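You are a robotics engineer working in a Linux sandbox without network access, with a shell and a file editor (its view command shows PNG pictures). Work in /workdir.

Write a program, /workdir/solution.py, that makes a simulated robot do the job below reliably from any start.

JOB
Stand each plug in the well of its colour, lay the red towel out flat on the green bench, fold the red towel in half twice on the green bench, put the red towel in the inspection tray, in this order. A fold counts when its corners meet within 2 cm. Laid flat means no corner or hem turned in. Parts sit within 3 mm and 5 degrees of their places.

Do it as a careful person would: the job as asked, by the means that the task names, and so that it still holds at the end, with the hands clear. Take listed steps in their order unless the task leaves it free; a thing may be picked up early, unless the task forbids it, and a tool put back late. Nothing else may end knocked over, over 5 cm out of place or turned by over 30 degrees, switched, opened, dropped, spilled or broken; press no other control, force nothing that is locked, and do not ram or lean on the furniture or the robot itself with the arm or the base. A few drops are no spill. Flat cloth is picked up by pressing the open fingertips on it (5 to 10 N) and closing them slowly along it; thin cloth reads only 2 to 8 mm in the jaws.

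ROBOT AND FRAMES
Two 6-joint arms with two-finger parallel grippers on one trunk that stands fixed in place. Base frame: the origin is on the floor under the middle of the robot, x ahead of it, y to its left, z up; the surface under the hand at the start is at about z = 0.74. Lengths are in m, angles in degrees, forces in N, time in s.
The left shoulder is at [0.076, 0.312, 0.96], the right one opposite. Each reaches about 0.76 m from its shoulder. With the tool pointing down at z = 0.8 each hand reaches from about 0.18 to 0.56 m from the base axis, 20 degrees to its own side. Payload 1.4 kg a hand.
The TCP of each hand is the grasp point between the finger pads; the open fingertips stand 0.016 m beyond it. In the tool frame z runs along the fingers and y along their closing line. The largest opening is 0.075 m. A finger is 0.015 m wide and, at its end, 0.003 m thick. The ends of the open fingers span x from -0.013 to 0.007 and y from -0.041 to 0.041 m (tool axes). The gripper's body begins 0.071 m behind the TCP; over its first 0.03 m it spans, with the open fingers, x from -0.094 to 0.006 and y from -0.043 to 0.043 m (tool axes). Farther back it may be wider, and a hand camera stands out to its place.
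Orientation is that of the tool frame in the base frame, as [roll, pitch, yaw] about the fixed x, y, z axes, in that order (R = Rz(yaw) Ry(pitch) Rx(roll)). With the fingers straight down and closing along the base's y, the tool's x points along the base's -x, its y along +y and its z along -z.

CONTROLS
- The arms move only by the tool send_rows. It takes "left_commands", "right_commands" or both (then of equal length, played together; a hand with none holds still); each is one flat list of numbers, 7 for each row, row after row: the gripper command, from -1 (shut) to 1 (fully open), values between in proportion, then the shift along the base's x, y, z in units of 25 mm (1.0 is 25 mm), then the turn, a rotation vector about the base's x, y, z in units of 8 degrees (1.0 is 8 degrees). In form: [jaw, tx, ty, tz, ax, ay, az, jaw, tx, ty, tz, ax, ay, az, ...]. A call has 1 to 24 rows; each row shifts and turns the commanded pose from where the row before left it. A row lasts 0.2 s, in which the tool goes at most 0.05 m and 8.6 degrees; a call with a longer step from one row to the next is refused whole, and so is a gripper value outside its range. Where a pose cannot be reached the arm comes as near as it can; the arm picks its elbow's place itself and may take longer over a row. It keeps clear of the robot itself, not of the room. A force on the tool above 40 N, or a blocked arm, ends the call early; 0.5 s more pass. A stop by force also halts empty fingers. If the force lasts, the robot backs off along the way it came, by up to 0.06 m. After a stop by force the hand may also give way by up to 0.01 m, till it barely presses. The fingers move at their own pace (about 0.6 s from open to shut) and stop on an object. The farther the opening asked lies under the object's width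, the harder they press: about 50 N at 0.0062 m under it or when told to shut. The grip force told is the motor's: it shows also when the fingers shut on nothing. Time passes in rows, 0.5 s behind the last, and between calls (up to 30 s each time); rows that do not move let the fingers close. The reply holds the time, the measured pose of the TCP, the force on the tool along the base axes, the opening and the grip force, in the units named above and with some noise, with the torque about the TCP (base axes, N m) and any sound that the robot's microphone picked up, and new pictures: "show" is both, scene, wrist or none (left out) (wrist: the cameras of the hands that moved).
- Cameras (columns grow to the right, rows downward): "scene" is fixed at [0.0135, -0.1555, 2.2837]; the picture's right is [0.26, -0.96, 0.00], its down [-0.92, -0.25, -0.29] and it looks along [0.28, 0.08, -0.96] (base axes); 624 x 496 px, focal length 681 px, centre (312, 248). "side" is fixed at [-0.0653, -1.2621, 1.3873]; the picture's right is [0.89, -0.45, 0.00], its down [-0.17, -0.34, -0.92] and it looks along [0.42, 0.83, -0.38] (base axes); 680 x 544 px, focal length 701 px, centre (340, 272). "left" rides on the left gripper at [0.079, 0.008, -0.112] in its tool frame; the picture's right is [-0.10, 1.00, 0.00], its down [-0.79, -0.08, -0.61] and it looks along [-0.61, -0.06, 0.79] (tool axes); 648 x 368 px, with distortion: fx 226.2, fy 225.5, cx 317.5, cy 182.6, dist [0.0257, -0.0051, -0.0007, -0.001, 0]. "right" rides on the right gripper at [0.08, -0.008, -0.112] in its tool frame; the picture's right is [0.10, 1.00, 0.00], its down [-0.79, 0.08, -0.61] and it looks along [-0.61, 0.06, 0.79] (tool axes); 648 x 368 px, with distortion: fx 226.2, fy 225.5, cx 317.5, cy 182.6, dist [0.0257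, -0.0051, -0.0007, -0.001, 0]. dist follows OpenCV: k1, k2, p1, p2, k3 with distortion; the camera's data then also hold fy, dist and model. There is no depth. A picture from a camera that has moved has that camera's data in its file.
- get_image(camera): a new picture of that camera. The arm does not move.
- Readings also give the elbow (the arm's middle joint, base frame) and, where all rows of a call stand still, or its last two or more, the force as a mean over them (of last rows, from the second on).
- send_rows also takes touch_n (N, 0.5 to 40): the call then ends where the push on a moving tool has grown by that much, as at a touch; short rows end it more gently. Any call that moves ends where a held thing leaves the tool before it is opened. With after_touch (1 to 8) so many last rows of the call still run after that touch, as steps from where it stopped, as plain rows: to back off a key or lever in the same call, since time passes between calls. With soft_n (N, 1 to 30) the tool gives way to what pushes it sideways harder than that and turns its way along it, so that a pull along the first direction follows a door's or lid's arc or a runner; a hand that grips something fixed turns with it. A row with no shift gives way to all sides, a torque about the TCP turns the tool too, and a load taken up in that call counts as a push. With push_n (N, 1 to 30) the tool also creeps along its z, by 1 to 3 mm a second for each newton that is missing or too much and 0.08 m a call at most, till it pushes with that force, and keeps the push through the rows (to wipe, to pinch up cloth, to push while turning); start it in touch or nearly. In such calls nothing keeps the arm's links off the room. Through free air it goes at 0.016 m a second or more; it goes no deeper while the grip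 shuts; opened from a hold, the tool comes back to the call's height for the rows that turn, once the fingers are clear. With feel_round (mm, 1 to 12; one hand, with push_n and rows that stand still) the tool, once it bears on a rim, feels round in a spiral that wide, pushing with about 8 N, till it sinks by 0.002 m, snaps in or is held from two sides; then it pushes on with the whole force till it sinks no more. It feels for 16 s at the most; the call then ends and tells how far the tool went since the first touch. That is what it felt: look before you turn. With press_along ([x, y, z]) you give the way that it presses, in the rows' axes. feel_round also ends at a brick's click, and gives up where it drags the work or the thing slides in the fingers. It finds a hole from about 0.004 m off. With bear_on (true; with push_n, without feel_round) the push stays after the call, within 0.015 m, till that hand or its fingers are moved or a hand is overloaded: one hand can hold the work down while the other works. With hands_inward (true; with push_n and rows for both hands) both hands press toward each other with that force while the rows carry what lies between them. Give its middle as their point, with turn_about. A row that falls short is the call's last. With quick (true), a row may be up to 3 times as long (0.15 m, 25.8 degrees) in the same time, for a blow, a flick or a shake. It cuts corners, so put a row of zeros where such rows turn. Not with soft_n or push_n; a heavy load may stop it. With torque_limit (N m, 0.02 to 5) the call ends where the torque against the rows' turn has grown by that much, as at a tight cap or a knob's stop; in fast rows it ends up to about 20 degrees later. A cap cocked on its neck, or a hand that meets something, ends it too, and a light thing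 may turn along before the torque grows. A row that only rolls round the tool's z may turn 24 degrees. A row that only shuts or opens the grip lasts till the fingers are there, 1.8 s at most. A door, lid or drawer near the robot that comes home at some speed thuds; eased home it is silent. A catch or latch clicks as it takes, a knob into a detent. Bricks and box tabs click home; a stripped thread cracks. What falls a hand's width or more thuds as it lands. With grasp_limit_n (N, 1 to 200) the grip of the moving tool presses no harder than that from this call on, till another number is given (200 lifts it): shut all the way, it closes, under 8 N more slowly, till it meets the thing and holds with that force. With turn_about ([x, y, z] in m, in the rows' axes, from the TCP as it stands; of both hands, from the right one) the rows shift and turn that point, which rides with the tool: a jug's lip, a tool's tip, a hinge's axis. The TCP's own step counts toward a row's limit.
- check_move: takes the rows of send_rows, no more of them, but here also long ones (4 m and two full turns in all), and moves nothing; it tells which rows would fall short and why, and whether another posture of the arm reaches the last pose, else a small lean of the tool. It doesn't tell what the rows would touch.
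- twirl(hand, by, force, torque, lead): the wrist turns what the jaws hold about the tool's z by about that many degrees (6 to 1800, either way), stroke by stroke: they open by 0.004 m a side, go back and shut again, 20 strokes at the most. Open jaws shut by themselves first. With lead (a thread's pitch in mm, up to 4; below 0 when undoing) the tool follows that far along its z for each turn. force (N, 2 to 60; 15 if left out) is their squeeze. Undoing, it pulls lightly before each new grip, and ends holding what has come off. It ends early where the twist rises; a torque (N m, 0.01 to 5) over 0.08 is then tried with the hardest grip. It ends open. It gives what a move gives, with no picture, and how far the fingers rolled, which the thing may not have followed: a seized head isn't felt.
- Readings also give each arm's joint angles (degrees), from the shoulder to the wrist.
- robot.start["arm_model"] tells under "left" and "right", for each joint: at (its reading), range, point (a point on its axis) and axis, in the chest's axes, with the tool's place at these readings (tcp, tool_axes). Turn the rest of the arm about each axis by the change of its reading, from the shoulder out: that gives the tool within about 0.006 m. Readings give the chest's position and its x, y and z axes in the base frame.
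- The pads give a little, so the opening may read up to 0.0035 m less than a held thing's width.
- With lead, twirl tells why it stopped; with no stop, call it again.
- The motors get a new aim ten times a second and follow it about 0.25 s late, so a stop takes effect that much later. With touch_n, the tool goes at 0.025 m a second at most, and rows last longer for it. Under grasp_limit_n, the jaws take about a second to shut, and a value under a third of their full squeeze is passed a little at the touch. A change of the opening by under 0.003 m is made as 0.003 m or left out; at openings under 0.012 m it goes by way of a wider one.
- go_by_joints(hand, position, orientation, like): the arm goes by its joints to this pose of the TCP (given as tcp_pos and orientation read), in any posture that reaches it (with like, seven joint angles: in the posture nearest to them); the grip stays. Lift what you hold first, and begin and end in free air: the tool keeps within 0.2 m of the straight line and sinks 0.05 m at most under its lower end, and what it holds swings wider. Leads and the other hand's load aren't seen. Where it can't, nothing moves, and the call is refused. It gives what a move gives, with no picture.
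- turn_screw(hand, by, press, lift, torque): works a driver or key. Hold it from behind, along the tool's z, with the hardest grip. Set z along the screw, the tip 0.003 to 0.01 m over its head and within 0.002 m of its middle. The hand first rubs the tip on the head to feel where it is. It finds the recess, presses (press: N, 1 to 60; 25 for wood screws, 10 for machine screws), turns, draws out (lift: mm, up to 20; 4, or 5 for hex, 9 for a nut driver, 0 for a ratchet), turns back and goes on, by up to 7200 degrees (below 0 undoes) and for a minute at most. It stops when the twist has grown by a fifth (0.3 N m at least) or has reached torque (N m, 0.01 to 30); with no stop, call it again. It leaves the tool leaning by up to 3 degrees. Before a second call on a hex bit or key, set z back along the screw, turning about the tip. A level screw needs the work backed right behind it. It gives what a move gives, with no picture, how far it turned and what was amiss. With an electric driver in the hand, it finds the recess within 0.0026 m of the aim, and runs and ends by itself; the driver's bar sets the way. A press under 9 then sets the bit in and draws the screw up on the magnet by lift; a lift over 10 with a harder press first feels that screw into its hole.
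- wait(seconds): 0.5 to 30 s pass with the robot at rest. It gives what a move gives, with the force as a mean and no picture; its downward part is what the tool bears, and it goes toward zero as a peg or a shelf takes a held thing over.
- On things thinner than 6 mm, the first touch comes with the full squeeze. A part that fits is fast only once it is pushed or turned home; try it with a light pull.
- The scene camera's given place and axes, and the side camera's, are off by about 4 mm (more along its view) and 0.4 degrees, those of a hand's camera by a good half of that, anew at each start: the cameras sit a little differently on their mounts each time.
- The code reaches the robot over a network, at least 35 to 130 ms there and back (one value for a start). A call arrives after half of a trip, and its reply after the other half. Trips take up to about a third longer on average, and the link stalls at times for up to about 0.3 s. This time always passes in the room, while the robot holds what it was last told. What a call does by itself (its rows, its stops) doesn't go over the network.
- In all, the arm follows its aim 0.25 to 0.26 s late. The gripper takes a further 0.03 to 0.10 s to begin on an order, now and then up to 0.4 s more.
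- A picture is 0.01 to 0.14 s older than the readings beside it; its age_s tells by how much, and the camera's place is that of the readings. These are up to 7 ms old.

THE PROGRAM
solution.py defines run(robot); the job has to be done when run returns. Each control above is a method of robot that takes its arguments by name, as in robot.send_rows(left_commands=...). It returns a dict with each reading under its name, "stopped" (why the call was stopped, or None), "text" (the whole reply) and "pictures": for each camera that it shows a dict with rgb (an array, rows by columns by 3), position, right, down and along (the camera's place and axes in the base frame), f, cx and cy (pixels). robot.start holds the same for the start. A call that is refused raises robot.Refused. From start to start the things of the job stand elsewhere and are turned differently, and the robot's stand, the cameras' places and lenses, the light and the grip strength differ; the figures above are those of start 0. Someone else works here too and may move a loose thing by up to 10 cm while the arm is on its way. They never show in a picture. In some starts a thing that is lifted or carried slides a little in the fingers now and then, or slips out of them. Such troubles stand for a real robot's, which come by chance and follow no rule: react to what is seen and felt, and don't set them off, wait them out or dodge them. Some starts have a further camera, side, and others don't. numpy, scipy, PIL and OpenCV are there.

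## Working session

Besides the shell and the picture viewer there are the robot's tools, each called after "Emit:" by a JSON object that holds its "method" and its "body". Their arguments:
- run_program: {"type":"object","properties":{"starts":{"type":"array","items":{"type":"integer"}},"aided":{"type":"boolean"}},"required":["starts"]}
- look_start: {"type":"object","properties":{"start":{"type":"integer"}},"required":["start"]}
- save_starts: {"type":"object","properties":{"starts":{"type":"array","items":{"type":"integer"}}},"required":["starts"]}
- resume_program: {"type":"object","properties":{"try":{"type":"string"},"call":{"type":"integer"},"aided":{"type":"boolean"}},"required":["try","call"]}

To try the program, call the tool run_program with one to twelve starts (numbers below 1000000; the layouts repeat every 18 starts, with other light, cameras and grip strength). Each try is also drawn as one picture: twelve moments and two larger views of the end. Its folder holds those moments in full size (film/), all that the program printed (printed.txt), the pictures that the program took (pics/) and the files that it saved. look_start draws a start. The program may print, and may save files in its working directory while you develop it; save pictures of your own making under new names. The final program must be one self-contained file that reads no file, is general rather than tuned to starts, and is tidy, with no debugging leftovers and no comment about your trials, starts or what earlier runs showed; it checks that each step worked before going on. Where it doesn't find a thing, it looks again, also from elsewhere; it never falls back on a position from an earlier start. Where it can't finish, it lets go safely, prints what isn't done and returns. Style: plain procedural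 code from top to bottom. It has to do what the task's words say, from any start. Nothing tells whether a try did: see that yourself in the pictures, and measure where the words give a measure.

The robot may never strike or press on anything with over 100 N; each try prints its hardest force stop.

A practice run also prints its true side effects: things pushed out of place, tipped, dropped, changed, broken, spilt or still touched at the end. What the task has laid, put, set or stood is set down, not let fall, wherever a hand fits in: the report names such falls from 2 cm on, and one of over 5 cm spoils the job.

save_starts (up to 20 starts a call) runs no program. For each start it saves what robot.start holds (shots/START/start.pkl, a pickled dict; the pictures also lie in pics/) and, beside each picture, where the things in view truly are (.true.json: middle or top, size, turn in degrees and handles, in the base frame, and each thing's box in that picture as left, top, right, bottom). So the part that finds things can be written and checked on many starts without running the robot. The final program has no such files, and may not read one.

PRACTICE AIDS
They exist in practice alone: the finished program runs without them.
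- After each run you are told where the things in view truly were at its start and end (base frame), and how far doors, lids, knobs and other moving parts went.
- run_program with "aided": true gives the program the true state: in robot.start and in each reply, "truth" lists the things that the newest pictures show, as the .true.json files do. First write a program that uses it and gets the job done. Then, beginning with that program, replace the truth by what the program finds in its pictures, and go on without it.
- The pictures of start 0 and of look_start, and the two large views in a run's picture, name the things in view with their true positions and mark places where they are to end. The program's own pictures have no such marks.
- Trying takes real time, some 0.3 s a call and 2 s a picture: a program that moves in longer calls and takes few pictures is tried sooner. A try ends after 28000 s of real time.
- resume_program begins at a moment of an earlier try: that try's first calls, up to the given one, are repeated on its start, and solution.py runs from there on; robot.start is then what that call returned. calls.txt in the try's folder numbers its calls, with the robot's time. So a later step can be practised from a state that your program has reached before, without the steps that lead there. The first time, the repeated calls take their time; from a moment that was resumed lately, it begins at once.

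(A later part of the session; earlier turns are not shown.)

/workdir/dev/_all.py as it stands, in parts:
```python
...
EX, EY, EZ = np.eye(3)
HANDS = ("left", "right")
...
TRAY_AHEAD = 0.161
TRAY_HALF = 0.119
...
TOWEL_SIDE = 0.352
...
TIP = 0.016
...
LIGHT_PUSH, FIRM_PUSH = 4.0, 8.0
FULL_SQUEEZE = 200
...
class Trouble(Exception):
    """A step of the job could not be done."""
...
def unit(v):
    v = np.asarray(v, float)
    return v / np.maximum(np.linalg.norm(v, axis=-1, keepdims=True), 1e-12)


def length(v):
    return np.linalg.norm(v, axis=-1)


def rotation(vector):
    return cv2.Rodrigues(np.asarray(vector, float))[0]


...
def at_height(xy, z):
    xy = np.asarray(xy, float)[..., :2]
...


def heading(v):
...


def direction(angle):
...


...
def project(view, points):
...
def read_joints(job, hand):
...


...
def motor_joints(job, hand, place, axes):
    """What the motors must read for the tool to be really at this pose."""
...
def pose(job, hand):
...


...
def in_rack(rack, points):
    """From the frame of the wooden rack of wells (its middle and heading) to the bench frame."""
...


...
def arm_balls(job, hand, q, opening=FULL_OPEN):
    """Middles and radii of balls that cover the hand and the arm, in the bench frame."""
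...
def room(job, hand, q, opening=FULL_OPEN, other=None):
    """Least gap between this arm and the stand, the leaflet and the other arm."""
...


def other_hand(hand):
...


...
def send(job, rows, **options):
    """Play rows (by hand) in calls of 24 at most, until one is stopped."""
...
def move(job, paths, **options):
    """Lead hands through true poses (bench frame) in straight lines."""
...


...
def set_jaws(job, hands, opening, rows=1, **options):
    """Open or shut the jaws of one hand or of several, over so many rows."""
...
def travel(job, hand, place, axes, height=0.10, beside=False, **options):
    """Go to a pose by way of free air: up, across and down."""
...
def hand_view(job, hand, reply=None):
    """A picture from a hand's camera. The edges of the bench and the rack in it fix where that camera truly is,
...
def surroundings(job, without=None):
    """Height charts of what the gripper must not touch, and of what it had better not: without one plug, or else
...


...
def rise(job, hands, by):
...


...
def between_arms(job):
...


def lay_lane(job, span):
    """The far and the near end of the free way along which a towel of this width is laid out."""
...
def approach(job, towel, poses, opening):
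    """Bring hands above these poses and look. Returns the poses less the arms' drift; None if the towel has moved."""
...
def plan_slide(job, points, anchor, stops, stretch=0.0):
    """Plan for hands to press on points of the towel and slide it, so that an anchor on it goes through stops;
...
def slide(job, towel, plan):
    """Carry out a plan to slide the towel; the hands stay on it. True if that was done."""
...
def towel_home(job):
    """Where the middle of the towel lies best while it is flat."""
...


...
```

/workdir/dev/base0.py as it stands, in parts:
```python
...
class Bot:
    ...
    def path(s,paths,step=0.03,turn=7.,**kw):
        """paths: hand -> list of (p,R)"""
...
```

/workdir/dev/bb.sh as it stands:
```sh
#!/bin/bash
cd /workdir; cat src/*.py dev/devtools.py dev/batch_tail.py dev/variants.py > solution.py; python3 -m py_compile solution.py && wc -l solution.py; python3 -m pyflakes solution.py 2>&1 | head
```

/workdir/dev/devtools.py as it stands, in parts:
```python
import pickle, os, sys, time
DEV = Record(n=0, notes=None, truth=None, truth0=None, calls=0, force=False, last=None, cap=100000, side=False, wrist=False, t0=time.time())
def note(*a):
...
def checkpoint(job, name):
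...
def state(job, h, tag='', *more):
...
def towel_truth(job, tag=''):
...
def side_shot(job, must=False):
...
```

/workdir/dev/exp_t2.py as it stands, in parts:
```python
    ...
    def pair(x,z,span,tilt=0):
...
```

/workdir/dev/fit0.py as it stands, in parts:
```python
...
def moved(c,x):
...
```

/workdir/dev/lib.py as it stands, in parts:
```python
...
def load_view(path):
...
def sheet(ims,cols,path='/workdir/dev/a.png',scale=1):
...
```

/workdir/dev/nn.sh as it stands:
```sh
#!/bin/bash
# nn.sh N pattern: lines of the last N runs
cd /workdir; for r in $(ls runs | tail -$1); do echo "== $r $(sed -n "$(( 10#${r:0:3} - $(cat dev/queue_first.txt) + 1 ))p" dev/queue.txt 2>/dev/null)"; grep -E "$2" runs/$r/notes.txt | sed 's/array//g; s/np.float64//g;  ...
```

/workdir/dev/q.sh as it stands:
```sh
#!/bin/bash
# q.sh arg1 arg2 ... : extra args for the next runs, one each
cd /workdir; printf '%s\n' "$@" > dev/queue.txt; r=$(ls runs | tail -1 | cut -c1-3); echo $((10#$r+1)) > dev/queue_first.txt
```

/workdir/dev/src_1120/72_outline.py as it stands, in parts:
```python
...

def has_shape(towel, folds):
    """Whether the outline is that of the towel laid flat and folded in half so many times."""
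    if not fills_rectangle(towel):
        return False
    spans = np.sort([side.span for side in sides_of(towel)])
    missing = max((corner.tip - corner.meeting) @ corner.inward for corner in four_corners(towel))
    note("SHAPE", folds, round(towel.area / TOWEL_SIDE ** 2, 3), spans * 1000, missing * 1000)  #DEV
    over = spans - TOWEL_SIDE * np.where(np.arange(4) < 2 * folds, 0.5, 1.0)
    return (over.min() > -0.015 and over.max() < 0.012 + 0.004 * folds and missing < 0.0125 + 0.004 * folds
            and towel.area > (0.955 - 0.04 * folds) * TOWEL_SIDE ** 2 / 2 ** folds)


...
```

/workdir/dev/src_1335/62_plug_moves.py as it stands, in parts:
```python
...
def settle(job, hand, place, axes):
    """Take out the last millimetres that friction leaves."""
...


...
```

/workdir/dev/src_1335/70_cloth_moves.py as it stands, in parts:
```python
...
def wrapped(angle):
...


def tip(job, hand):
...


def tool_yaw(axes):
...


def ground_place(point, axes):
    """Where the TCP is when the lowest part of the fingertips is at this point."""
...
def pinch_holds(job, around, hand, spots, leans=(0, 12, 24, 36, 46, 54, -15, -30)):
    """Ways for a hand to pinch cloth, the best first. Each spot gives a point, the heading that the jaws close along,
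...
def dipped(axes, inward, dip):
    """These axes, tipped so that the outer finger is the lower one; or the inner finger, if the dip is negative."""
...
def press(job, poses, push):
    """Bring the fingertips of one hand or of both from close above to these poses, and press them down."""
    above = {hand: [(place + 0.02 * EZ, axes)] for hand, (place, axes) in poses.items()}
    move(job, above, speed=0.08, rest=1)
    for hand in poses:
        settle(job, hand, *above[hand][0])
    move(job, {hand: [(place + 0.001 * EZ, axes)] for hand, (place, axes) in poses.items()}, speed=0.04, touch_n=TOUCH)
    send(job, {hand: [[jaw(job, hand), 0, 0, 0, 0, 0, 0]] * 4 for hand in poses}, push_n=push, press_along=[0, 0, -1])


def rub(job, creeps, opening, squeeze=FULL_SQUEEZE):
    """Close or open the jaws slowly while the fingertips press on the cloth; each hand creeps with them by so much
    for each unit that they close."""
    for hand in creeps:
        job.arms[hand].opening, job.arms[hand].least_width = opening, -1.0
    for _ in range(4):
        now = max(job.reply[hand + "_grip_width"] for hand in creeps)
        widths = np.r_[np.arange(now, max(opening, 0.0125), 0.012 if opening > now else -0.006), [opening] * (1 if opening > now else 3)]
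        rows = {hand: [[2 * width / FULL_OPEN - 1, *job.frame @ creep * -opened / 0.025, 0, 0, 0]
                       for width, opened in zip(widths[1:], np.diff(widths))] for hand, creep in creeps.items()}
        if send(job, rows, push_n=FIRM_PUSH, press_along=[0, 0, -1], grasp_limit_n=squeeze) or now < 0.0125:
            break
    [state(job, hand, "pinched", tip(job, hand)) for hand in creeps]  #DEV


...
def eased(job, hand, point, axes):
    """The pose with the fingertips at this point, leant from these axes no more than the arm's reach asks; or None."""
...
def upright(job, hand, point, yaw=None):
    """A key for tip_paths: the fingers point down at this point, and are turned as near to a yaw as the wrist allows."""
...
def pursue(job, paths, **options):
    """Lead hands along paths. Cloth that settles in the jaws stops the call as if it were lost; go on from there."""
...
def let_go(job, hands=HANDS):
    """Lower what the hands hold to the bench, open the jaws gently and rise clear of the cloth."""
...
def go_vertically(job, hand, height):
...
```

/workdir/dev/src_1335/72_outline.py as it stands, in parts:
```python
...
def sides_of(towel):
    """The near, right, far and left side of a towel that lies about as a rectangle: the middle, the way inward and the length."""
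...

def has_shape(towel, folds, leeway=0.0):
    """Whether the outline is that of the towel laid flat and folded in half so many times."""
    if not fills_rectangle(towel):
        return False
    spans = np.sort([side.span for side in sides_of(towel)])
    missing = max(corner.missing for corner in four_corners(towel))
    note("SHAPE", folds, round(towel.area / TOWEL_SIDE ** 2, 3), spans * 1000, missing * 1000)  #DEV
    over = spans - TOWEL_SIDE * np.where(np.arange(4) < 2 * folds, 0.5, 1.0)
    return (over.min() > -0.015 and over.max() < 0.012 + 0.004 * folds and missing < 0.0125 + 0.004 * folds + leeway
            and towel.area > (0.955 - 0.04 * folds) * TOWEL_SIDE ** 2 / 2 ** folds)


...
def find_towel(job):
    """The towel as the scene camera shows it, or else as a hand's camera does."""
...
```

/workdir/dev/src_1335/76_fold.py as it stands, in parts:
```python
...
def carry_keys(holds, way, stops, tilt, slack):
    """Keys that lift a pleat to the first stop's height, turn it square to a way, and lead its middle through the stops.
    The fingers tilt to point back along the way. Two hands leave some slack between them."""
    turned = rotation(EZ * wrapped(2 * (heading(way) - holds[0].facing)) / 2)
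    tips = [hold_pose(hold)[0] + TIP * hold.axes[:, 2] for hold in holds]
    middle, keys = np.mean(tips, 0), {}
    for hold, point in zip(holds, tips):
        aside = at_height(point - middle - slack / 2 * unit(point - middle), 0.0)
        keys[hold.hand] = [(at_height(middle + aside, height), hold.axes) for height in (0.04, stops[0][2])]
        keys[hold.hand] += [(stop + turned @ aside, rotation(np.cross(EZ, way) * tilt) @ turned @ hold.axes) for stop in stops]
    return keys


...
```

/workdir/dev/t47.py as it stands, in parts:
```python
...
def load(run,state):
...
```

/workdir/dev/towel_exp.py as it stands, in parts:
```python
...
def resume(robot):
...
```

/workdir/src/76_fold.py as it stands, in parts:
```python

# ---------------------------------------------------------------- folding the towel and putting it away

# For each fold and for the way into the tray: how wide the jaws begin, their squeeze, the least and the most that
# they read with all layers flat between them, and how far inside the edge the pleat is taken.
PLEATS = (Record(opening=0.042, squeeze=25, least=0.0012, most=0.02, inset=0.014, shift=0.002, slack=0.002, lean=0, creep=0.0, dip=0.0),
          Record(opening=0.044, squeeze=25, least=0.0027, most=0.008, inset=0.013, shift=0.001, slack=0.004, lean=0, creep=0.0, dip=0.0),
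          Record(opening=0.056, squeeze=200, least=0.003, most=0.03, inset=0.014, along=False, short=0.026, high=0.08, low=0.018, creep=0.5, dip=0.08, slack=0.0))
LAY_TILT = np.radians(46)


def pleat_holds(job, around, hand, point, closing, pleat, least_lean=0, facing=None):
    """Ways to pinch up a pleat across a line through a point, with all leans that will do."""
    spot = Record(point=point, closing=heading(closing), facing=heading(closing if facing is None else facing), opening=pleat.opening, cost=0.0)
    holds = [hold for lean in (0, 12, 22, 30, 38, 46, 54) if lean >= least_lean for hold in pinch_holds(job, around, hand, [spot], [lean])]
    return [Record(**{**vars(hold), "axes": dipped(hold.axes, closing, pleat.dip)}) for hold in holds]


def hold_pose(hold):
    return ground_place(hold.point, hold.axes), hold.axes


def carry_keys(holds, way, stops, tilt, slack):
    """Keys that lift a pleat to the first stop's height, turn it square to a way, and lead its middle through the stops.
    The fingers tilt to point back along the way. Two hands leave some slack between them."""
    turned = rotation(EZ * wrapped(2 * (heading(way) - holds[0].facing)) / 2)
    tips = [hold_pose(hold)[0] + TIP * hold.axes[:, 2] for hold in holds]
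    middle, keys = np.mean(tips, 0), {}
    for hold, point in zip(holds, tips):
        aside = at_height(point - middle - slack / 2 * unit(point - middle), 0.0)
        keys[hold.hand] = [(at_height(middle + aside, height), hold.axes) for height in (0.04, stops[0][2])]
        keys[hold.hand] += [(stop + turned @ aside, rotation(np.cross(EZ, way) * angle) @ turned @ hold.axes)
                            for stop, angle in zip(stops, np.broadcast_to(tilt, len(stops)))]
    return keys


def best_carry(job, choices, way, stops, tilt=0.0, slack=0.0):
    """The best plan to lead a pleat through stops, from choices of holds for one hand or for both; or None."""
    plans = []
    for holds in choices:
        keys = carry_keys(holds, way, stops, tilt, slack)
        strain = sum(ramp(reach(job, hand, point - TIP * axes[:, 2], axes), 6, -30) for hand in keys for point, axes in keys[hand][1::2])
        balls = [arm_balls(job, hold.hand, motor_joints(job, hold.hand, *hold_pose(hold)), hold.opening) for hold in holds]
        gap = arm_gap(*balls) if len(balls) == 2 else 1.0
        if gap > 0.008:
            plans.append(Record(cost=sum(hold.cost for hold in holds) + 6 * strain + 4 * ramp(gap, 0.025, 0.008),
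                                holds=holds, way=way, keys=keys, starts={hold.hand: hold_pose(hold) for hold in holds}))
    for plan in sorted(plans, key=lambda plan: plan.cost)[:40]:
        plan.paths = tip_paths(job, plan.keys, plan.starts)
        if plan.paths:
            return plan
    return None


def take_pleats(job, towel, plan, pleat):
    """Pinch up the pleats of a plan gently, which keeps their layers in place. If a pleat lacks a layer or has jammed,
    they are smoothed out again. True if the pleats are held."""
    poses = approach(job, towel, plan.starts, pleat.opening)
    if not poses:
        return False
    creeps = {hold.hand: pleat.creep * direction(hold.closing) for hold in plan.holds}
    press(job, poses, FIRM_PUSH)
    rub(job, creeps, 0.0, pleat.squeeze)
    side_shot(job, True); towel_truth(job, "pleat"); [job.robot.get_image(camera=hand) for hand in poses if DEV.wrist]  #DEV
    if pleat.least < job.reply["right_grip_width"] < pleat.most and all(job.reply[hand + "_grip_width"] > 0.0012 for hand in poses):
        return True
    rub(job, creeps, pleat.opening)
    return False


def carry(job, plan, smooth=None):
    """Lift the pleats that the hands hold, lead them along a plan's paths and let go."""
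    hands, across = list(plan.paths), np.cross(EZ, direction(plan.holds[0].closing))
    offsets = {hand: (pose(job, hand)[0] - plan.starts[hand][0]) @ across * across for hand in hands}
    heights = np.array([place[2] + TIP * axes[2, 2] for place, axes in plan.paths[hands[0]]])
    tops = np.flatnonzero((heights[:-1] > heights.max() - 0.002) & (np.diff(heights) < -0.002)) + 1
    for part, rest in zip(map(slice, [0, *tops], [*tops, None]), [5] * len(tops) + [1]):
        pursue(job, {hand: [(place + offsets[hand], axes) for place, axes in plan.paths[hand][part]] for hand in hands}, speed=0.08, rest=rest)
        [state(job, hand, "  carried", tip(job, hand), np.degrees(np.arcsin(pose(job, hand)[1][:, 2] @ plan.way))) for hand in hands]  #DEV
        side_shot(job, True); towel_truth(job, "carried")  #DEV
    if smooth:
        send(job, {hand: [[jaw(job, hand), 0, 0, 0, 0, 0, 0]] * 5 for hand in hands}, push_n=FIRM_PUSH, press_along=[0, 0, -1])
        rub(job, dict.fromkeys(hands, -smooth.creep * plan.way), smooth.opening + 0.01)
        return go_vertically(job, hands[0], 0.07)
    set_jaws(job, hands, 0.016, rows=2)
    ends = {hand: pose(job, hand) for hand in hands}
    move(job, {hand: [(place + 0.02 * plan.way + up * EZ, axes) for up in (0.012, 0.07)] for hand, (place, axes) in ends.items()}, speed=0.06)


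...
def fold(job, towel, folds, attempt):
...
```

```bash
cd /workdir; cp -r src dev/src_1635; python3 - <<'E'
s=open('src/76_fold.py').read()
a=s.index("def hold_pose")
head='''

# ---------------------------------------------------------------- folding the towel and putting it away

PLEAT_OPENING, PLEAT_SQUEEZE = 0.0425, 25
ONE_LAYER, TWO_LAYERS = (0.0012, 0.02), (0.0029, 0.0055)
RIDGE = Record(lift=0.05, pull=0.012, inset=0.020, push=14.0, shift=-0.001, start=0.10, aside=0.02, stroke=0.04)
EDGE_OPENING, EDGE_INSET = 0.056, 0.014


def pleat_holds(job, around, hand, point, closing, opening, dip=0.0):
    """Ways to pinch up a pleat across a line through a point, with all leans that will do."""
    spot = Record(point=point, closing=heading(closing), opening=opening, cost=0.0)
    holds = [hold for lean in (0, 12, 22, 30, 38, 46, 54) for hold in pinch_holds(job, around, hand, [spot], [lean])]
    return [Record(**{**vars(hold), "axes": dipped(hold.axes, closing, dip)}) for hold in holds]


'''
mid=s[a:s.index("def take_pleats")].replace("holds[0].facing","holds[0].closing").replace('''        keys[hold.hand] += [(stop + turned @ aside, rotation(np.cross(EZ, way) * angle) @ turned @ hold.axes)
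                            for stop, angle in zip(stops, np.broadcast_to(tilt, len(stops)))]''','''        keys[hold.hand] += [(stop + turned @ aside, rotation(np.cross(EZ, way) * tilt) @ turned @ hold.axes) for stop in stops]''').replace("tilt=0.0, slack=0.0","tilt, slack=0.0")
tail='''def take_pleats(job, poses, widths, push=FIRM_PUSH, squeeze=PLEAT_SQUEEZE, creep=np.zeros(3)):
    """Pinch up pleats at these poses. True if the jaws read between two widths; else a pleat lacks a layer or has jammed,
    and they are smoothed out again."""
    creeps, opening = dict.fromkeys(poses, creep), job.arms[next(iter(poses))].opening
    press(job, poses, push)
    rub(job, creeps, 0.0, squeeze, push)
    side_shot(job, True); towel_truth(job, "pleat"); [hand_view(job, hand) for hand in poses if DEV.wrist]  #DEV
    if all(widths[0] < job.reply[hand + "_grip_width"] < widths[1] for hand in poses):
        return True
    rub(job, creeps, opening, push=push)
    return False


def carry(job, plan):
    """Lift the pleats that the hands hold and lead them along a plan's paths. They rest before they go down."""
    hands, across = list(plan.paths), np.cross(EZ, direction(plan.holds[0].closing))
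    offsets = {hand: (pose(job, hand)[0] - plan.starts[hand][0]) @ across * across for hand in hands}
    heights = np.array([place[2] + TIP * axes[2, 2] for place, axes in plan.paths[hands[0]]])
    tops = np.flatnonzero((heights[:-1] > heights.max() - 0.002) & (np.diff(heights) < -0.002)) + 1
    for part, rest in zip(map(slice, [0, *tops], [*tops, None]), [5] * len(tops) + [1]):
        pursue(job, {hand: [(place + offsets[hand], axes) for place, axes in plan.paths[hand][part]] for hand in hands}, speed=0.08, rest=rest)
        [state(job, hand, "  carried", tip(job, hand), np.degrees(np.arcsin(pose(job, hand)[1][:, 2] @ plan.way))) for hand in hands]  #DEV
        side_shot(job, True); towel_truth(job, "carried")  #DEV


def release(job, hands, way, opening=0.016, back=0.02):
    """Open the jaws on a pleat that was laid down along a way, and draw the fingers off it."""
    set_jaws(job, hands, opening, rows=2)
    ends = {hand: pose(job, hand) for hand in hands}
    move(job, {hand: [(place + back * way + up * EZ, axes) for up in (0.6 * back, 0.07)] for hand, (place, axes) in ends.items()}, speed=0.06)


def stroke(job, hand, start, by):
    """Stroke the top layer of the towel with shut fingers, beside the other hand."""
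    other = arm_balls(job, other_hand(hand), read_joints(job, other_hand(hand)), 0.004)

    def merit(axes):
        gaps = [room(job, hand, motor_joints(job, hand, ground_place(start + step, axes), axes), 0.004, other) for step in (0.06 * EZ, 0 * by, by)]
        return min(*gaps, 0.04) - 0.02 * axes[2, 2]

    ends = [eased(job, hand, *upright(job, hand, start + by, yaw)) for yaw in np.radians(range(-150, 91, 20))]
    axes = max((axes for _, axes in filter(None, ends)), key=merit, default=None)
    if axes is None:
        raise Trouble("the towel cannot be stroked where it lies")
    note("STROKE", start, merit(axes), np.degrees(tool_yaw(axes)), np.degrees(np.arccos(-axes[2, 2])))  #DEV
    job.arms[hand].opening, place = 0.004, ground_place(start, axes)
    travel(job, hand, place + 0.05 * EZ, axes, height=0.06, beside=True)
    press(job, {hand: (place, axes)}, LIGHT_PUSH)
    state(job, hand, "  stroke", tip(job, hand))  #DEV
    move(job, {hand: [(pose(job, hand)[0] + by, axes)]}, speed=0.04, push_n=LIGHT_PUSH, press_along=[0, 0, -1])
    state(job, hand, "  stroked", tip(job, hand))  #DEV
    go_vertically(job, hand, 0.07)


def fold_sides(towel, folds):
    """The two sides whose middles the next fold joins, the left one first."""
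    sides = sides_of(towel)
    first = 1 if folds == 0 or sides[1].span + sides[3].span > sides[0].span + sides[2].span else 0
    return sorted(sides[first::2], key=lambda side: side.inward[1])


def plan_fold(job, towel, folds):
    """Both hands lift the towel by the line of the fold, so that it hangs in half, and lay it down toward the robot."""
    around, sides = surroundings(job), fold_sides(towel, folds)
    ahead = unit(np.cross(sides[0].tip - sides[1].tip, EZ))
    points = [side.tip + inset * side.inward + (RIDGE.shift if folds else 0.002) * ahead
              for side, inset in zip(sides, (EDGE_INSET, RIDGE.inset if folds else EDGE_INSET))]
    choices = list(itertools.product(*(pleat_holds(job, around, hand, point, ahead, PLEAT_OPENING) for hand, point in zip(HANDS, points))))
    end = np.array([max(between_arms(job)[0] + 0.255, -0.29), towel_home(job)[1], 0.0])
    depth, run = (TOWEL_SIDE - PLEAT_OPENING) / 2 + 0.006, min(lay_lane(job, TOWEL_SIDE)[0][0] - end[0], 0.32)
    ways = ([at_height(end + to_go * EX, height) for to_go, height in
             ((run - less, depth + 0.03), (run - less, depth + 0.001), (0.135, depth - 0.018), (0.035, 0.022), (0.0, 0.012))] for less in (0.0, 0.04, 0.08))
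    plan = next(filter(None, (best_carry(job, choices, -EX, stops, np.radians(46), 0.003) for stops in ways)), None)
    note("FOLD", folds, plan and (plan.cost, [(h.point, round(np.degrees(wrapped(h.yaw))), round(np.degrees(np.arccos(min(1, -h.axes[2, 2]))))) for h in plan.holds]))  #DEV
    return plan


def plan_turn(job, towel):
    """Plan to turn the half towel so that its long sides lie to the left and the right, with the hems at the right."""
    ends = fold_sides(towel, 0)
    points = {hand: end.tip + 0.06 * end.inward for hand, end in zip(HANDS, ends)}
    square, middle = wrapped(np.pi / 2 - heading(ends[0].tip - ends[1].tip)), (ends[0].tip + ends[1].tip) / 2
    plans = (plan_slide(job, points, middle, [(towel_home(job) + 0.008 * EX, square - turn)]) for turn in np.radians([90, 75, 60]))
    return next(filter(None, plans), None)


def plan_tray(job, towel):
    """One hand takes the edge that faces the tray, and draws the towel in over the rim."""
    side, way = sides_of(towel)[1], rotation(EZ * job.rack[2]) @ -EY
    end = in_rack(job.rack, [TRAY_AHEAD, 0.0, 0.0]) + ((towel.middle - side.tip) @ side.inward - 0.026) * way
    stops = [at_height(end - back * way, z) for back, z in ((0.22, 0.08), (0.10, 0.08), (0.03, 0.045), (0.0, 0.028), (0.0, 0.018))]
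    around, point = surroundings(job), side.tip + EDGE_INSET * side.inward
    choices = [[hold] for hand in HANDS for hold in pleat_holds(job, around, hand, point, side.inward, EDGE_OPENING, 0.08)]
    return best_carry(job, choices, way, stops, np.radians(30))


def is_in_tray(job, towel):
    local = (towel.outline - in_rack(job.rack, [TRAY_AHEAD, 0.0, 0.0])) @ rotation(EZ * job.rack[2])
    return np.abs(local).max() < TRAY_HALF + 0.004


def begin(job, towel, plan):
    """Bring the hands above the holds of a plan. Returns the poses to press at; None if the towel has moved."""
    if plan is None:
        raise Trouble("the hands cannot take the towel where it lies")
    return approach(job, towel, plan.starts, plan.holds[0].opening)


def fold_once(job, towel):
    plan = plan_fold(job, towel, 0)
    poses = begin(job, towel, plan)
    if not (poses and take_pleats(job, poses, ONE_LAYER)):
        return False
    carry(job, plan)
    release(job, HANDS, plan.way)
    return True


def turn_half(job, towel):
    return slide(job, towel, plan_turn(job, towel))


def fold_again(job, towel):
    """At the hems the fingers would gather the top layer alone. So the left hand first lifts the closed edge, which makes
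    both layers arch. At the end it strokes the top layer taut, while the right hand still holds the fold."""
    plan = plan_fold(job, towel, 1)
    poses = begin(job, towel, plan)
    if not (poses and take_pleats(job, {"left": poses["left"]}, ONE_LAYER)):
        return False
    (place, axes), across = poses["left"], unit(plan.holds[1].point - plan.holds[0].point)
    move(job, {"left": [(place + RIDGE.lift * EZ + RIDGE.pull * across, axes)]}, speed=0.06, rest=1)
    if not take_pleats(job, {"right": poses["right"]}, TWO_LAYERS, RIDGE.push):
        go_vertically(job, "right", 0.06)
        press(job, {"left": poses["left"]}, FIRM_PUSH)
        rub(job, {"left": np.zeros(3)}, PLEAT_OPENING)
        return False
    carry(job, plan)
    release(job, ["left"], plan.way)
    stroke(job, "left", at_height(tip(job, "right"), 0.004) - RIDGE.start * plan.way - RIDGE.aside * EY, -RIDGE.stroke * plan.way)
    release(job, ["right"], plan.way)
    return True


def draw_into_tray(job, towel):
    plan = plan_tray(job, towel)
    poses = begin(job, towel, plan)
    if not (poses and take_pleats(job, poses, (0.0028, 0.03), squeeze=FULL_SQUEEZE, creep=0.5 * direction(plan.holds[0].closing))):
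        return False
    carry(job, plan)
    release(job, list(poses), plan.way, 0.034, 0.035)
    return True


def fold_and_put_away(job):
    """From flat, go through the steps for as long as the towel keeps the shape that it should have. True if it ends in the tray."""
    for folds, step in ((0, fold_once), (1, turn_half), (1, fold_again), (2, draw_into_tray)):
        if step.__name__ in DEV.skip: continue  #DEV
        for _ in range(4):
            towel = find_towel(job)
            checkpoint(job, step.__name__)  #DEV
            if folds and not has_shape(towel, folds):
                return False
            done = step(job, towel)
            let_go(job)
            if done:
                break
        else:
            return False
    towel = find_towel(job)
    checkpoint(job, "end")  #DEV
    note("IN TRAY", is_in_tray(job, towel), (towel.middle - in_rack(job.rack, [TRAY_AHEAD, 0.0, 0.0])) * 1000)  #DEV
    return has_shape(towel, 2) and is_in_tray(job, towel)
'''
open('src/76_fold.py','w').write(head+mid+tail)

s=open('src/70_cloth_moves.py').read()
s=s.replace("def rub(job, creeps, opening, squeeze=FULL_SQUEEZE):","def rub(job, creeps, opening, squeeze=FULL_SQUEEZE, push=FIRM_PUSH):").replace("if send(job, rows, push_n=FIRM_PUSH,","if send(job, rows, push_n=push,")
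s=s.replace('''        settle(job, hand, *above[hand][0])
''','''        settle(job, hand, *above[hand][0])
        if length(pose(job, hand)[0] - above[hand][0][0]) > 0.025:
            raise Trouble("the %s hand cannot get to the towel" % hand)
''')
open('src/70_cloth_moves.py','w').write(s)
s=open('src/72_outline.py').read()
s=s.replace("def has_shape(towel, folds, leeway=0.0):","def has_shape(towel, folds):").replace(" + leeway\n","\n")
open('src/72_outline.py','w').write(s)
s=open('dev/devtools.py').read()
s=s.replace("force=False,","force=False, skip=(),")
open('dev/devtools.py','w').write(s)
E
cat > dev/t25_body.py <<'E'
def run(robot):
    job,args=resume(robot)
    DEV.skip=['fold_once','turn_half']
    for a in args:
        if "=" in a: exec(a,globals())
    note('Z',vars(RIDGE))
    note('RESULT',fold_and_put_away(job))
E
grep -n "def settle" -A16 src/62_plug_moves.py; cat dev/t47.py dev/towel_exp.py; dev/go.sh t25_body.py 082_start41 h 234 ""; dev/q.sh "DEV.wrist=True"
```

```text
98:def settle(job, hand, place, axes):
99-    """Take out the last millimetres that friction leaves."""
100-    for _ in range(3):
101-        if length(pose(job, hand)[0] - place) < 0.0008:
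102-            break
103-        move(job, {hand: [(place, axes)]}, rest=1)
104-
105-
106-def refit_plug(view, colour, plug):
107-    """Where a view shows a plug that is about where it was, or None. A flat sight says little about the distance."""
108-    middle = handle_middle(plug)
109-    fit = fit_plug([view], colour, [*middle, np.arccos(plug.up[2]), heading(plug.up)], [0.016, 0.016, 0, 0, 0.3 * (plug.up[2] < 1)])
110-    sight = unit(middle - view.place)
111-    away = unit(at_height(sight, 0.0))
112-    fit.foot = fit.foot - away * ((handle_middle(fit) - middle) @ away) * ramp(-sight[2], 0.6, 0.1)
113-    return fit if fit.score > 0.4 and length(handle_middle(fit) - middle) < 0.012 else None
114-
import sys; sys.path.insert(0,'/workdir/dev')
from lib import *
import time
def load(run,state):
    d,calls=pickle.load(open('/workdir/runs/%s/state_%s.pkl'%(run,state),'rb'))
    job=Record(**d); vs=[(f,pickle.load(open(f,'rb'))['calls']) for f in sorted(glob.glob('/workdir/runs/%s/v/*_scene.pkl'%run))]
    f=min(vs,key=lambda v:abs(v[1]-calls))[0]; return job,towel_in(load_view(f))
if __name__=='__main__':
  for run,st in (('064_start27','s407'),('064_start35','s362'),('064_start32','s328'),('064_start24',None)):
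    if not st: continue
    job,towel=load(run,st); t=time.time(); p=plan_overhang(job,towel); print(run,p and p.cost,time.time()-t, has_shape(towel,0))
    for x in (-0.19,-0.1):
        pts={h:np.array([x,towel_home(job)[1]+s*0.116,0]) for h,s in zip(HANDS,(1,-1))}
        p=plan_slide(job,pts,(pts['left']+pts['right'])/2,[(towel_home(job)+0.131*EX,0.0)]); print('  pull',p and p.cost)
  job,towel=load('058_start5','f4')
  for v in ({},dict(opening=0.054, inset=0.016, along=True, short=0.018, high=0.09)):
    vars(PLEATS[2]).update(v); p=plan_tray(job,towel); print(p and (p.cost,[(h.point,np.degrees(h.yaw),np.degrees(np.arccos(-h.axes[2,2]))) for h in p.holds]))
def look(job,tag,wrist=False):
    view=look_at_bench(job); C=towel_truth(job,tag); side_shot(job); view.mask=job.towel_map
    job.towel_map=job.towel_map&False
    return C,view
def resume(robot):
    lines=[l for l in open('/workdir/dev/resume.txt') if l.split()]
    queue=[l for l in open('/workdir/dev/queue.txt').read().split('\n') if l.strip()]
    spec=[l.split() for l in lines if l.split()[0].endswith('start%d'%start_number())][-1]
    k=int(os.path.basename(os.getcwd()).split('_')[0])-int(open('/workdir/dev/queue_first.txt').read())
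    return restore(Spy(robot),'/workdir/runs/%s/state_%s.pkl'%(spec[0],spec[1])),spec[2:]+([queue[k]] if 0<=k<len(queue) else [])
2594 solution.py
resume 082_start41 call 234
```

```bash
cd /workdir; head -12 dev/lib.py; python3 - <<'E' | cut -c1-250
import sys; sys.path.insert(0,'/workdir/dev')
from t47 import *
job,towel=load('082_start41','h'); job.towel_map=job.towel_map&False; p=plan_fold(job,towel,1)
job,towel=load('068_start41','s181'); job.towel_map=job.towel_map&False; p=plan_fold(job,towel,0)
job,towel=load('072_start65','f3'); job.towel_map=job.towel_map&False; p=plan_tray(job,towel); print(p and p.cost)
E
```

```text
import glob, os
_src=''.join(open(f).read() for f in sorted(glob.glob('/workdir/src/*.py')))+open('/workdir/dev/devtools.py').read()
open('/workdir/dev/_all.py','w').write(_src)
from _all import *
import _all, json
np.set_printoptions(suppress=True,linewidth=200,precision=3)
def load_view(path):
    d=pickle.load(open(path,'rb')); v=Record(**d); v.raw=cv2.imdecode(v.png,1); v.rgb=v.raw[...,::-1].astype(np.float32); add_colours(v); v.hidden=cv2.imdecode(v.hid,0).astype(np.float32) if 'hid' in d else np.zeros_like(v.light); v.job=Record(rack=d.get('rack'),leaflet=d.get('leaflet') and Record(**d['leaflet']),frame=v.frame,origin=v.origin); return v
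def sheet(ims,cols,path='/workdir/dev/a.png',scale=1):
    h=max(i.shape[0] for i in ims); w=max(i.shape[1] for i in ims); rows=-(-len(ims)//cols)
    out=np.zeros((rows*h,cols*w,3),np.uint8)
    for k,i in enumerate(ims):
[0] FOLD 1 (np.float64(7.609529222361389), [(array([-0.146,  0.249,  0.   ]), -90, 22), (array([-0.147,  0.109,  0.   ]), 90, 38)])
[0] FOLD 0 (np.float64(0.7388577367995528), [(array([-0.148,  0.31 ,  0.   ]), -98, 0), (array([-0.193, -0.008,  0.   ]), 82, 0)])
0.3066803802791499
```

Emit:
{"method": "resume_program", "body": {"try": "082_start41", "call": 234, "aided": true}}

```text
start 41: the program ran to its end; ended at 485 s after 39 calls; force stops 0; side effects: kt white on the floor; kt yellow on the floor; kt orange on the floor; kt green on the floor; kt blue on the floor; kt black on the floor; picture: runs/110_start41/film.png
truly, at the start (base frame, m): white setting plug middle [0.359, 0.187, 0.768], turned -33.0 degrees; yellow setting plug middle [0.316, 0.2, 0.768], turned -112.0 degrees; orange setting plug middle [0.542, 0.149, 0.768], turned 27.0 degrees; green setting plug middle [0.463, 0.13, 0.768], turned -95.0 degrees; blue setting plug middle [0.477, 0.247, 0.768], turned -91.0 degrees; black setting plug middle [0.356, 0.131, 0.768], turned -125.0 degrees; red towel middle [0.462, -0.087, 0.76], its own corners [[0.484, -0.096, 0.741], [0.523, -0.2, 0.755], [0.392, -0.033, 0.741], [0.467, 0.024, 0.741]], 21% lying open; green bench top [0.598, -0.18, 0.74], turned -90.0 degrees; inspection tray top [0.497, -0.47, 0.744], turned -90.0 degrees; inspection tray middle [0.458, -0.47, 0.752], turned -90.0 degrees
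truly, at the end (base frame, m): yellow setting plug middle [0.302, 0.302, 0.01], turned 57.0 degrees; red towel middle [0.453, 0.002, 0.743], its own corners [[0.63, -0.066, 0.741], [0.626, -0.069, 0.742], [0.279, -0.077, 0.741], [0.282, -0.079, 0.741]], 47% lying open; green bench top [0.598, -0.18, 0.74], turned -90.0 degrees; inspection tray top [0.497, -0.47, 0.744], turned -90.0 degrees; inspection tray middle [0.458, -0.47, 0.752], turned -90.0 degrees
```

```bash
cd /workdir; dev/nn.sh 1 "TOWEL|pinched|stroke|STROKE|SHAPE|TRAY|RESULT|STOP" | cut -c1-300; python3 dev/wf.py 3 1.5 110:right:1 110:left:1
```

```text
== 110_start41 DEV.wrist=True
[235] Z {'lift': 0.05, 'pull': .012, 'inset': 0.02, 'push': 14.0, 'shift': -.001, 'start': 0.1, 'aside': 0.02, 'stroke': 0.04}
[236] TOWEL look [ .031 .093 .001 .029 .088 .001 -.323 .088 .001 -.318 .086 .001] open 0.5 top 0.01 gaps [ 5. 354. 349. 352. 347. 5.]
[237] SHAPE 1 .496 [172.111 175.144 35.744 357.987] 5.4771
[247] pinched left [-.145 .247 .018] F [-3.0, 1.8, 7.6] w .0037 26.4 [-.145 0.24 .004]
[248] TOWEL pleat [ .031 .103 .001 .029 .099 .002 -.322 .102 .001 -.317 0.1 .001] open 0.48 top .021 gaps [ 5. 353. 348. 351. 346. 5.]
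[256] pinched right [-0.14 .119 .016] F [-0.4, -2.9, 16.7] w .0025 24.7 [-0.14 0.13 .004]
[257] TOWEL pleat [ .012 0.11 .001 .007 .107 .002 -.298 .097 .001 -.294 .096 .001] open 0.41 top .058 gaps [ 6. 310. 306. 305. 301. 4.]
[259] pinched right [-.134 .121 .018] F [0.2, -1.2, 13.3] w .0418 0.0 [-.133 .131 .006]
[267] pinched left [-0.14 .245 .018] F [-2.2, 1.9, 9.4] w .0425 0.1 [-0.14 .239 .003]
[272] TOWEL look [ .032 .114 .001 .028 .111 .002 -.319 .103 .001 -.316 .101 .001] open 0.47 top .019 gaps [ 5. 351. 348. 347. 344. 4.]
[273] SHAPE 1 .459 [17.159 174.764 315.339 350.58 ] 13.0704
[273] RESULT False
```

View /workdir/dev/a.png

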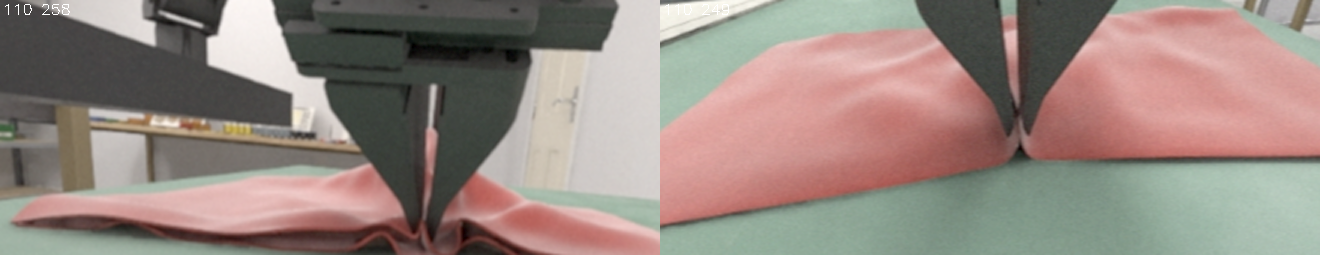

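```bash
cd /workdir; python3 - <<'E'
import sys,glob,pickle,cv2,numpy as np
sys.path.insert(0,'/workdir/dev')
from lib import *
ims=[]
for r,c in (('110',258),('106',258),('108',257),('105',256),('107',258),('097',258)):
    for f in sorted(glob.glob('/workdir/runs/%s*/v/*_right.pkl'%r)):
        v=load_view(f)
        if v.calls!=c: continue
        p,ax=v.tool; t=p+TIP*ax[:,2]; c2=project(v,at_height(t,0.004))
        i=cv2.getRectSubPix(v.raw,(110,70),(float(c2[0]),float(c2[1])-5))[::-1,::-1]; i=cv2.resize(i,None,fx=5.5,fy=5.5,interpolation=cv2.INTER_CUBIC)
        i=np.ascontiguousarray(np.clip(255*(i/255.)**0.6,0,255).astype(np.uint8)); cv2.putText(i,'%s %d'%(r,v.calls),(2,14),0,0.5,(255,255,255),1); ims.append(i)
sheet(ims,3)
E
```

```text
(no output)
```

View /workdir/dev/a.png

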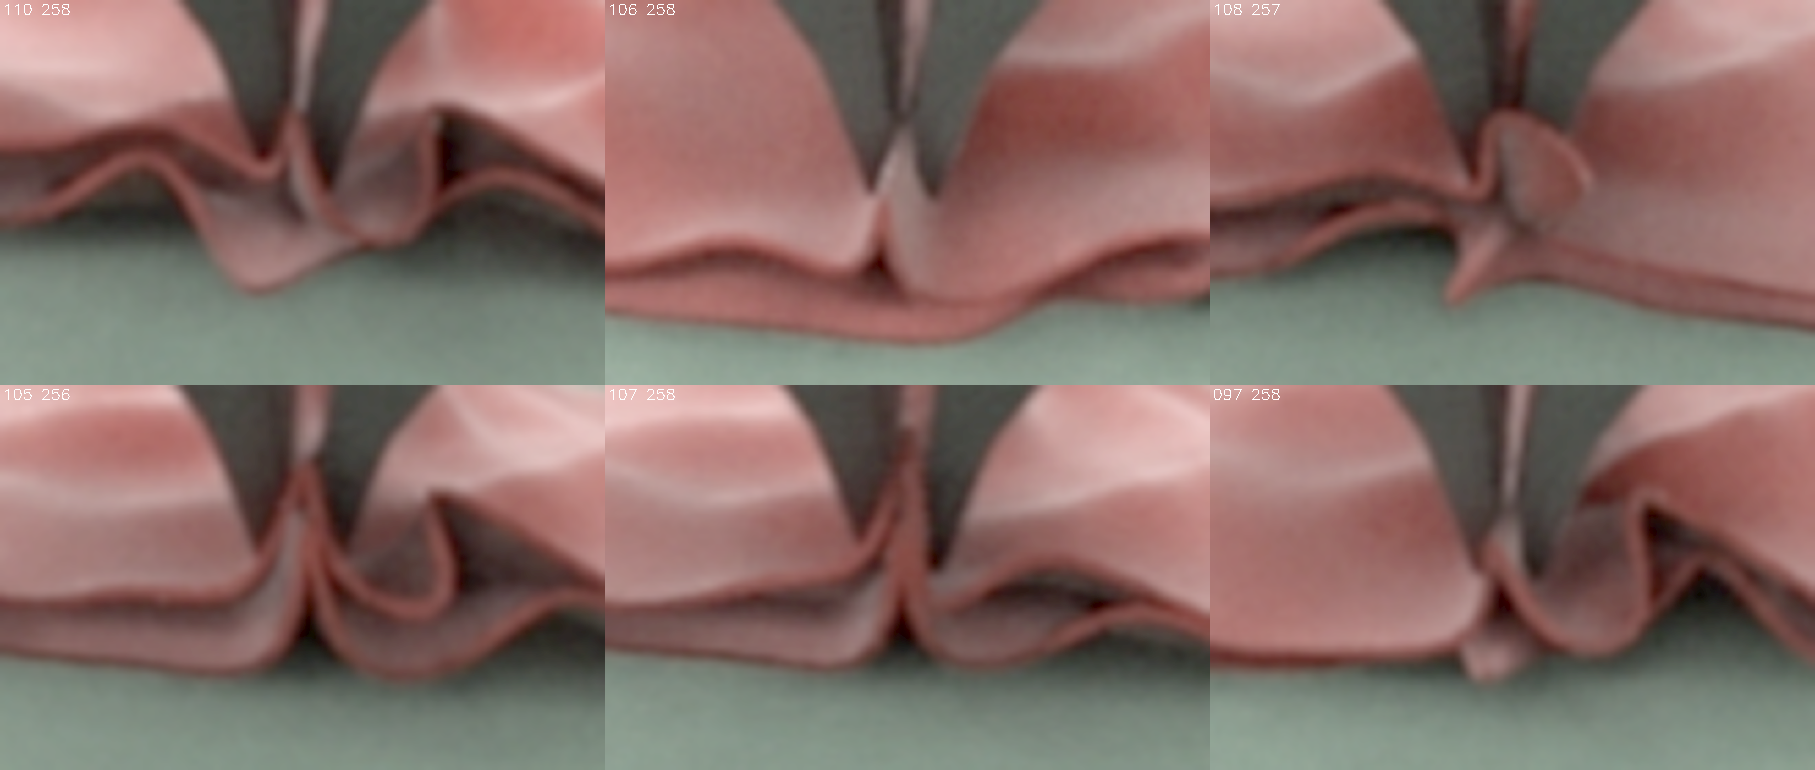

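```bash
cd /workdir; python3 - <<'E'
s=open('src/76_fold.py').read()
s=s.replace("RIDGE = Record(lift=0.05, pull=0.012, inset=0.020, push=14.0, shift=-0.001, start=0.10, aside=0.02, stroke=0.04)",
"RIDGE = Record(lift=0.055, pull=0.010, inset=0.028, push=8.0, shift=-0.001, start=0.10, aside=0.02, stroke=0.04, upright=0.0)")
a=s.index("    (place, axes), across = poses[\"left\"]"); b=s.index("    carry(job, plan)\n    release(job, [\"left\"]")
s=s[:a]+'''    (left, left_axes), (right, right_axes) = poses["left"], poses["right"]
    across = unit(plan.holds[1].point - plan.holds[0].point)
    for more in (0.0, 0.02, 0.04):
        move(job, {"left": [(left + (RIDGE.lift + more) * EZ + (RIDGE.pull + more / 3) * across, left_axes)]}, speed=0.06, rest=1)
        if take_pleats(job, {"right": (right - more / 2 * across, right_axes)}, TWO_LAYERS, RIDGE.push):
            break
        rise(job, ["right"], 0.03)
    else:
        return False
'''+s[b:]
s=s.replace('''    end = np.array([max(between_arms''','''    for hold in {id(pair[1]): pair[1] for pair in choices}.values(): hold.cost += folds * RIDGE.upright * (1 + hold.axes[2, 2])  #DEV
    end = np.array([max(between_arms''')
open('src/76_fold.py','w').write(s)
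E
python3 - <<'E' | cut -c1-250
import sys; sys.path.insert(0,'/workdir/dev')
from t47 import *
job,towel=load('082_start41','h'); job.towel_map=job.towel_map&False; p=plan_fold(job,towel,1)
RIDGE.upright=200;p=plan_fold(job,towel,1); RIDGE.inset=0.02;p=plan_fold(job,towel,1)
E
dev/go.sh t25_body.py 082_start41 h 234 ""; dev/q.sh "DEV.wrist=True"
```

```text
[0] FOLD 1 (np.float64(9.022643256038162), [(array([-0.146,  0.249,  0.   ]), -90, 30), (array([-0.147,  0.117,  0.   ]), 90, 38)])
[0] FOLD 1 (np.float64(24.382596494806656), [(array([-0.146,  0.249,  0.   ]), -90, 46), (array([-0.147,  0.117,  0.   ]), 90, 22)])
[0] FOLD 1 (np.float64(13.229963132363284), [(array([-0.146,  0.249,  0.   ]), -90, 46), (array([-0.147,  0.109,  0.   ]), 90, 12)])
2597 solution.py
resume 082_start41 call 234
```

Emit:
{"method": "resume_program", "body": {"try": "082_start41", "call": 234, "aided": true}}

```text
start 41: the program ran to its end; ended at 568 s after 82 calls; force stops 0; side effects: kt white on the floor; kt yellow on the floor; kt orange on the floor; kt green on the floor; kt blue on the floor; kt black on the floor; picture: runs/111_start41/film.png
truly, at the start (base frame, m): white setting plug middle [0.359, 0.187, 0.768], turned -33.0 degrees; yellow setting plug middle [0.316, 0.2, 0.768], turned -112.0 degrees; orange setting plug middle [0.542, 0.149, 0.768], turned 27.0 degrees; green setting plug middle [0.463, 0.13, 0.768], turned -95.0 degrees; blue setting plug middle [0.477, 0.247, 0.768], turned -91.0 degrees; black setting plug middle [0.356, 0.131, 0.768], turned -125.0 degrees; red towel middle [0.462, -0.087, 0.76], its own corners [[0.484, -0.096, 0.741], [0.523, -0.2, 0.755], [0.392, -0.033, 0.741], [0.467, 0.024, 0.741]], 21%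 lying open; green bench top [0.598, -0.18, 0.74], turned -90.0 degrees; inspection tray top [0.497, -0.47, 0.744], turned -90.0 degrees; inspection tray middle [0.458, -0.47, 0.752], turned -90.0 degrees
truly, at the end (base frame, m): yellow setting plug middle [0.302, 0.302, 0.01], turned 57.0 degrees; red towel middle [0.496, -0.472, 0.752], its own corners [[0.57, -0.562, 0.746], [0.561, -0.556, 0.75], [0.55, -0.555, 0.748], [0.561, -0.563, 0.746]], 24% lying open; green bench top [0.598, -0.18, 0.74], turned -90.0 degrees; inspection tray top [0.497, -0.47, 0.744], turned -90.0 degrees; inspection tray middle [0.458, -0.47, 0.752], turned -90.0 degrees
```

```bash
cd /workdir; dev/nn.sh 1 "TOWEL|pinched|stroke|STROKE|SHAPE|TRAY|RESULT|STOP" | cut -c1-300; python3 dev/wf.py 3 1.5 111:right:1 111:left:1
```

```text
== 111_start41 DEV.wrist=True
[235] Z {'lift': .055, 'pull': 0.01, 'inset': .028, 'push': 8.0, 'shift': -.001, 'start': 0.1, 'aside': 0.02, 'stroke': 0.04, 'upright': 0.0}
[236] TOWEL look [ .031 .093 .001 .029 .088 .001 -.323 .088 .001 -.318 .086 .001] open 0.5 top 0.01 gaps [ 5. 354. 349. 352. 347. 5.]
[237] SHAPE 1 .496 [172.111 175.144 35.744 357.987] 5.4771
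[250] pinched left [-.145 .247 .018] F [0.7, 0.8, 10.7] w .0034 26.5 [-.145 .238 .005]
[251] TOWEL pleat [ .032 .101 .001 0.03 .097 .001 -.322 0.1 .001 -.318 .098 .001] open 0.48 top 0.02 gaps [ 4. 354. 350. 352. 348. 4.]
[258] pinched right [-.143 .119 .018] F [-3.1, -1.6, 7.6] w .0115 21.8 [-.143 .129 .006]
[259] TOWEL pleat [ .015 .114 .001 0.01 .109 .001 -.298 .098 .001 -.295 .096 .001] open 0.42 top 0.06 gaps [ 7. 313. 311. 308. 305. 4.]
[261] pinched right [-.139 0.12 .018] F [1.3, -0.3, 9.9] w .0422 0.0 [-.139 0.13 .006]
[268] pinched right [-.143 .131 .017] F [-0.2, -1.2, 10.7] w .0034 24.8 [-.143 .141 .005]
[269] TOWEL pleat [ .014 .127 .002 .005 .122 .002 -.289 .113 .002 -.288 .111 .001] open 0.38 top .088 gaps [ 10. 303. 302. 294. 293. 2.]
[273] TOWEL carried [.069 .089 .026 .069 .083 .047 .047 .082 .033 .065 .087 .034] open 0.07 top .202 gaps [22. 24. 9. 26. 14. 19.]
[276] TOWEL carried [-.126 0.08 .004 -.131 0.1 .005 -.148 0.07 .006 -.134 .075 .001] open 0.24 top .034 gaps [21. 24. 10. 34. 25. 16.]
[278] STROKE [-.176 .116 .004] .0598 66.8555 8.0
[286] stroke left [-.179 .114 .019] F [-2.9, 2.7, 7.6] w .0034 0.0 [-.178 .112 .004]
[287] stroked left [-.156 .112 .019] F [-8.3, 2.7, 5.3] w .0034 1.5 [-.155 0.11 .003]
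[296] TOWEL look [-.124 .079 .005 -.127 .096 .005 -.147 0.07 .005 -.133 .074 .001] open 0.26 top .025 gaps [17. 25. 11. 33. 23. 15.]
[297] SHAPE 2 .248 [167.607 171.722 18.866 185.652] 14.5099
[304] pinched right [-.214 .119 .019] F [1.1, -0.7, 11.1] w .0043 57.4 [-.214 0.12 .003]
[305] TOWEL pleat [-.133 .088 .024 -.136 0.1 .015 -.169 .092 .026 -0.15 .085 .025] open 0.23 top .036 gaps [15. 36. 17. 36. 23. 20.]
[309] TOWEL carried [-.028 -0.28 .068 -.038 -.273 0.07 -.046 -.271 .067 -.039 -.278 .069] open 0.22 top .095 gaps [12. 20. 11. 9. 5. 10.]
[311] TOWEL carried [-0.03 -0.38 .027 -.037 -.373 .037 -.044 -.369 .018 -.041 -0.38 .022] open 0.23 top .054 gaps [14. 20. 12. 21. 17. 12.]
[315] TOWEL look [-.028 -.382 .006 -.037 -.376 0.01 -.048 -.375 .008 -.037 -.383 .006] open 0.24 top .041 gaps [12. 21. 9. 11. 8. 14.]
[316] IN TRAY True [-.007 -.892 0. ]
[316] SHAPE 2 .238 [154.41 173.415 175.469 189.631] 13.5113
[316] RESULT False
```

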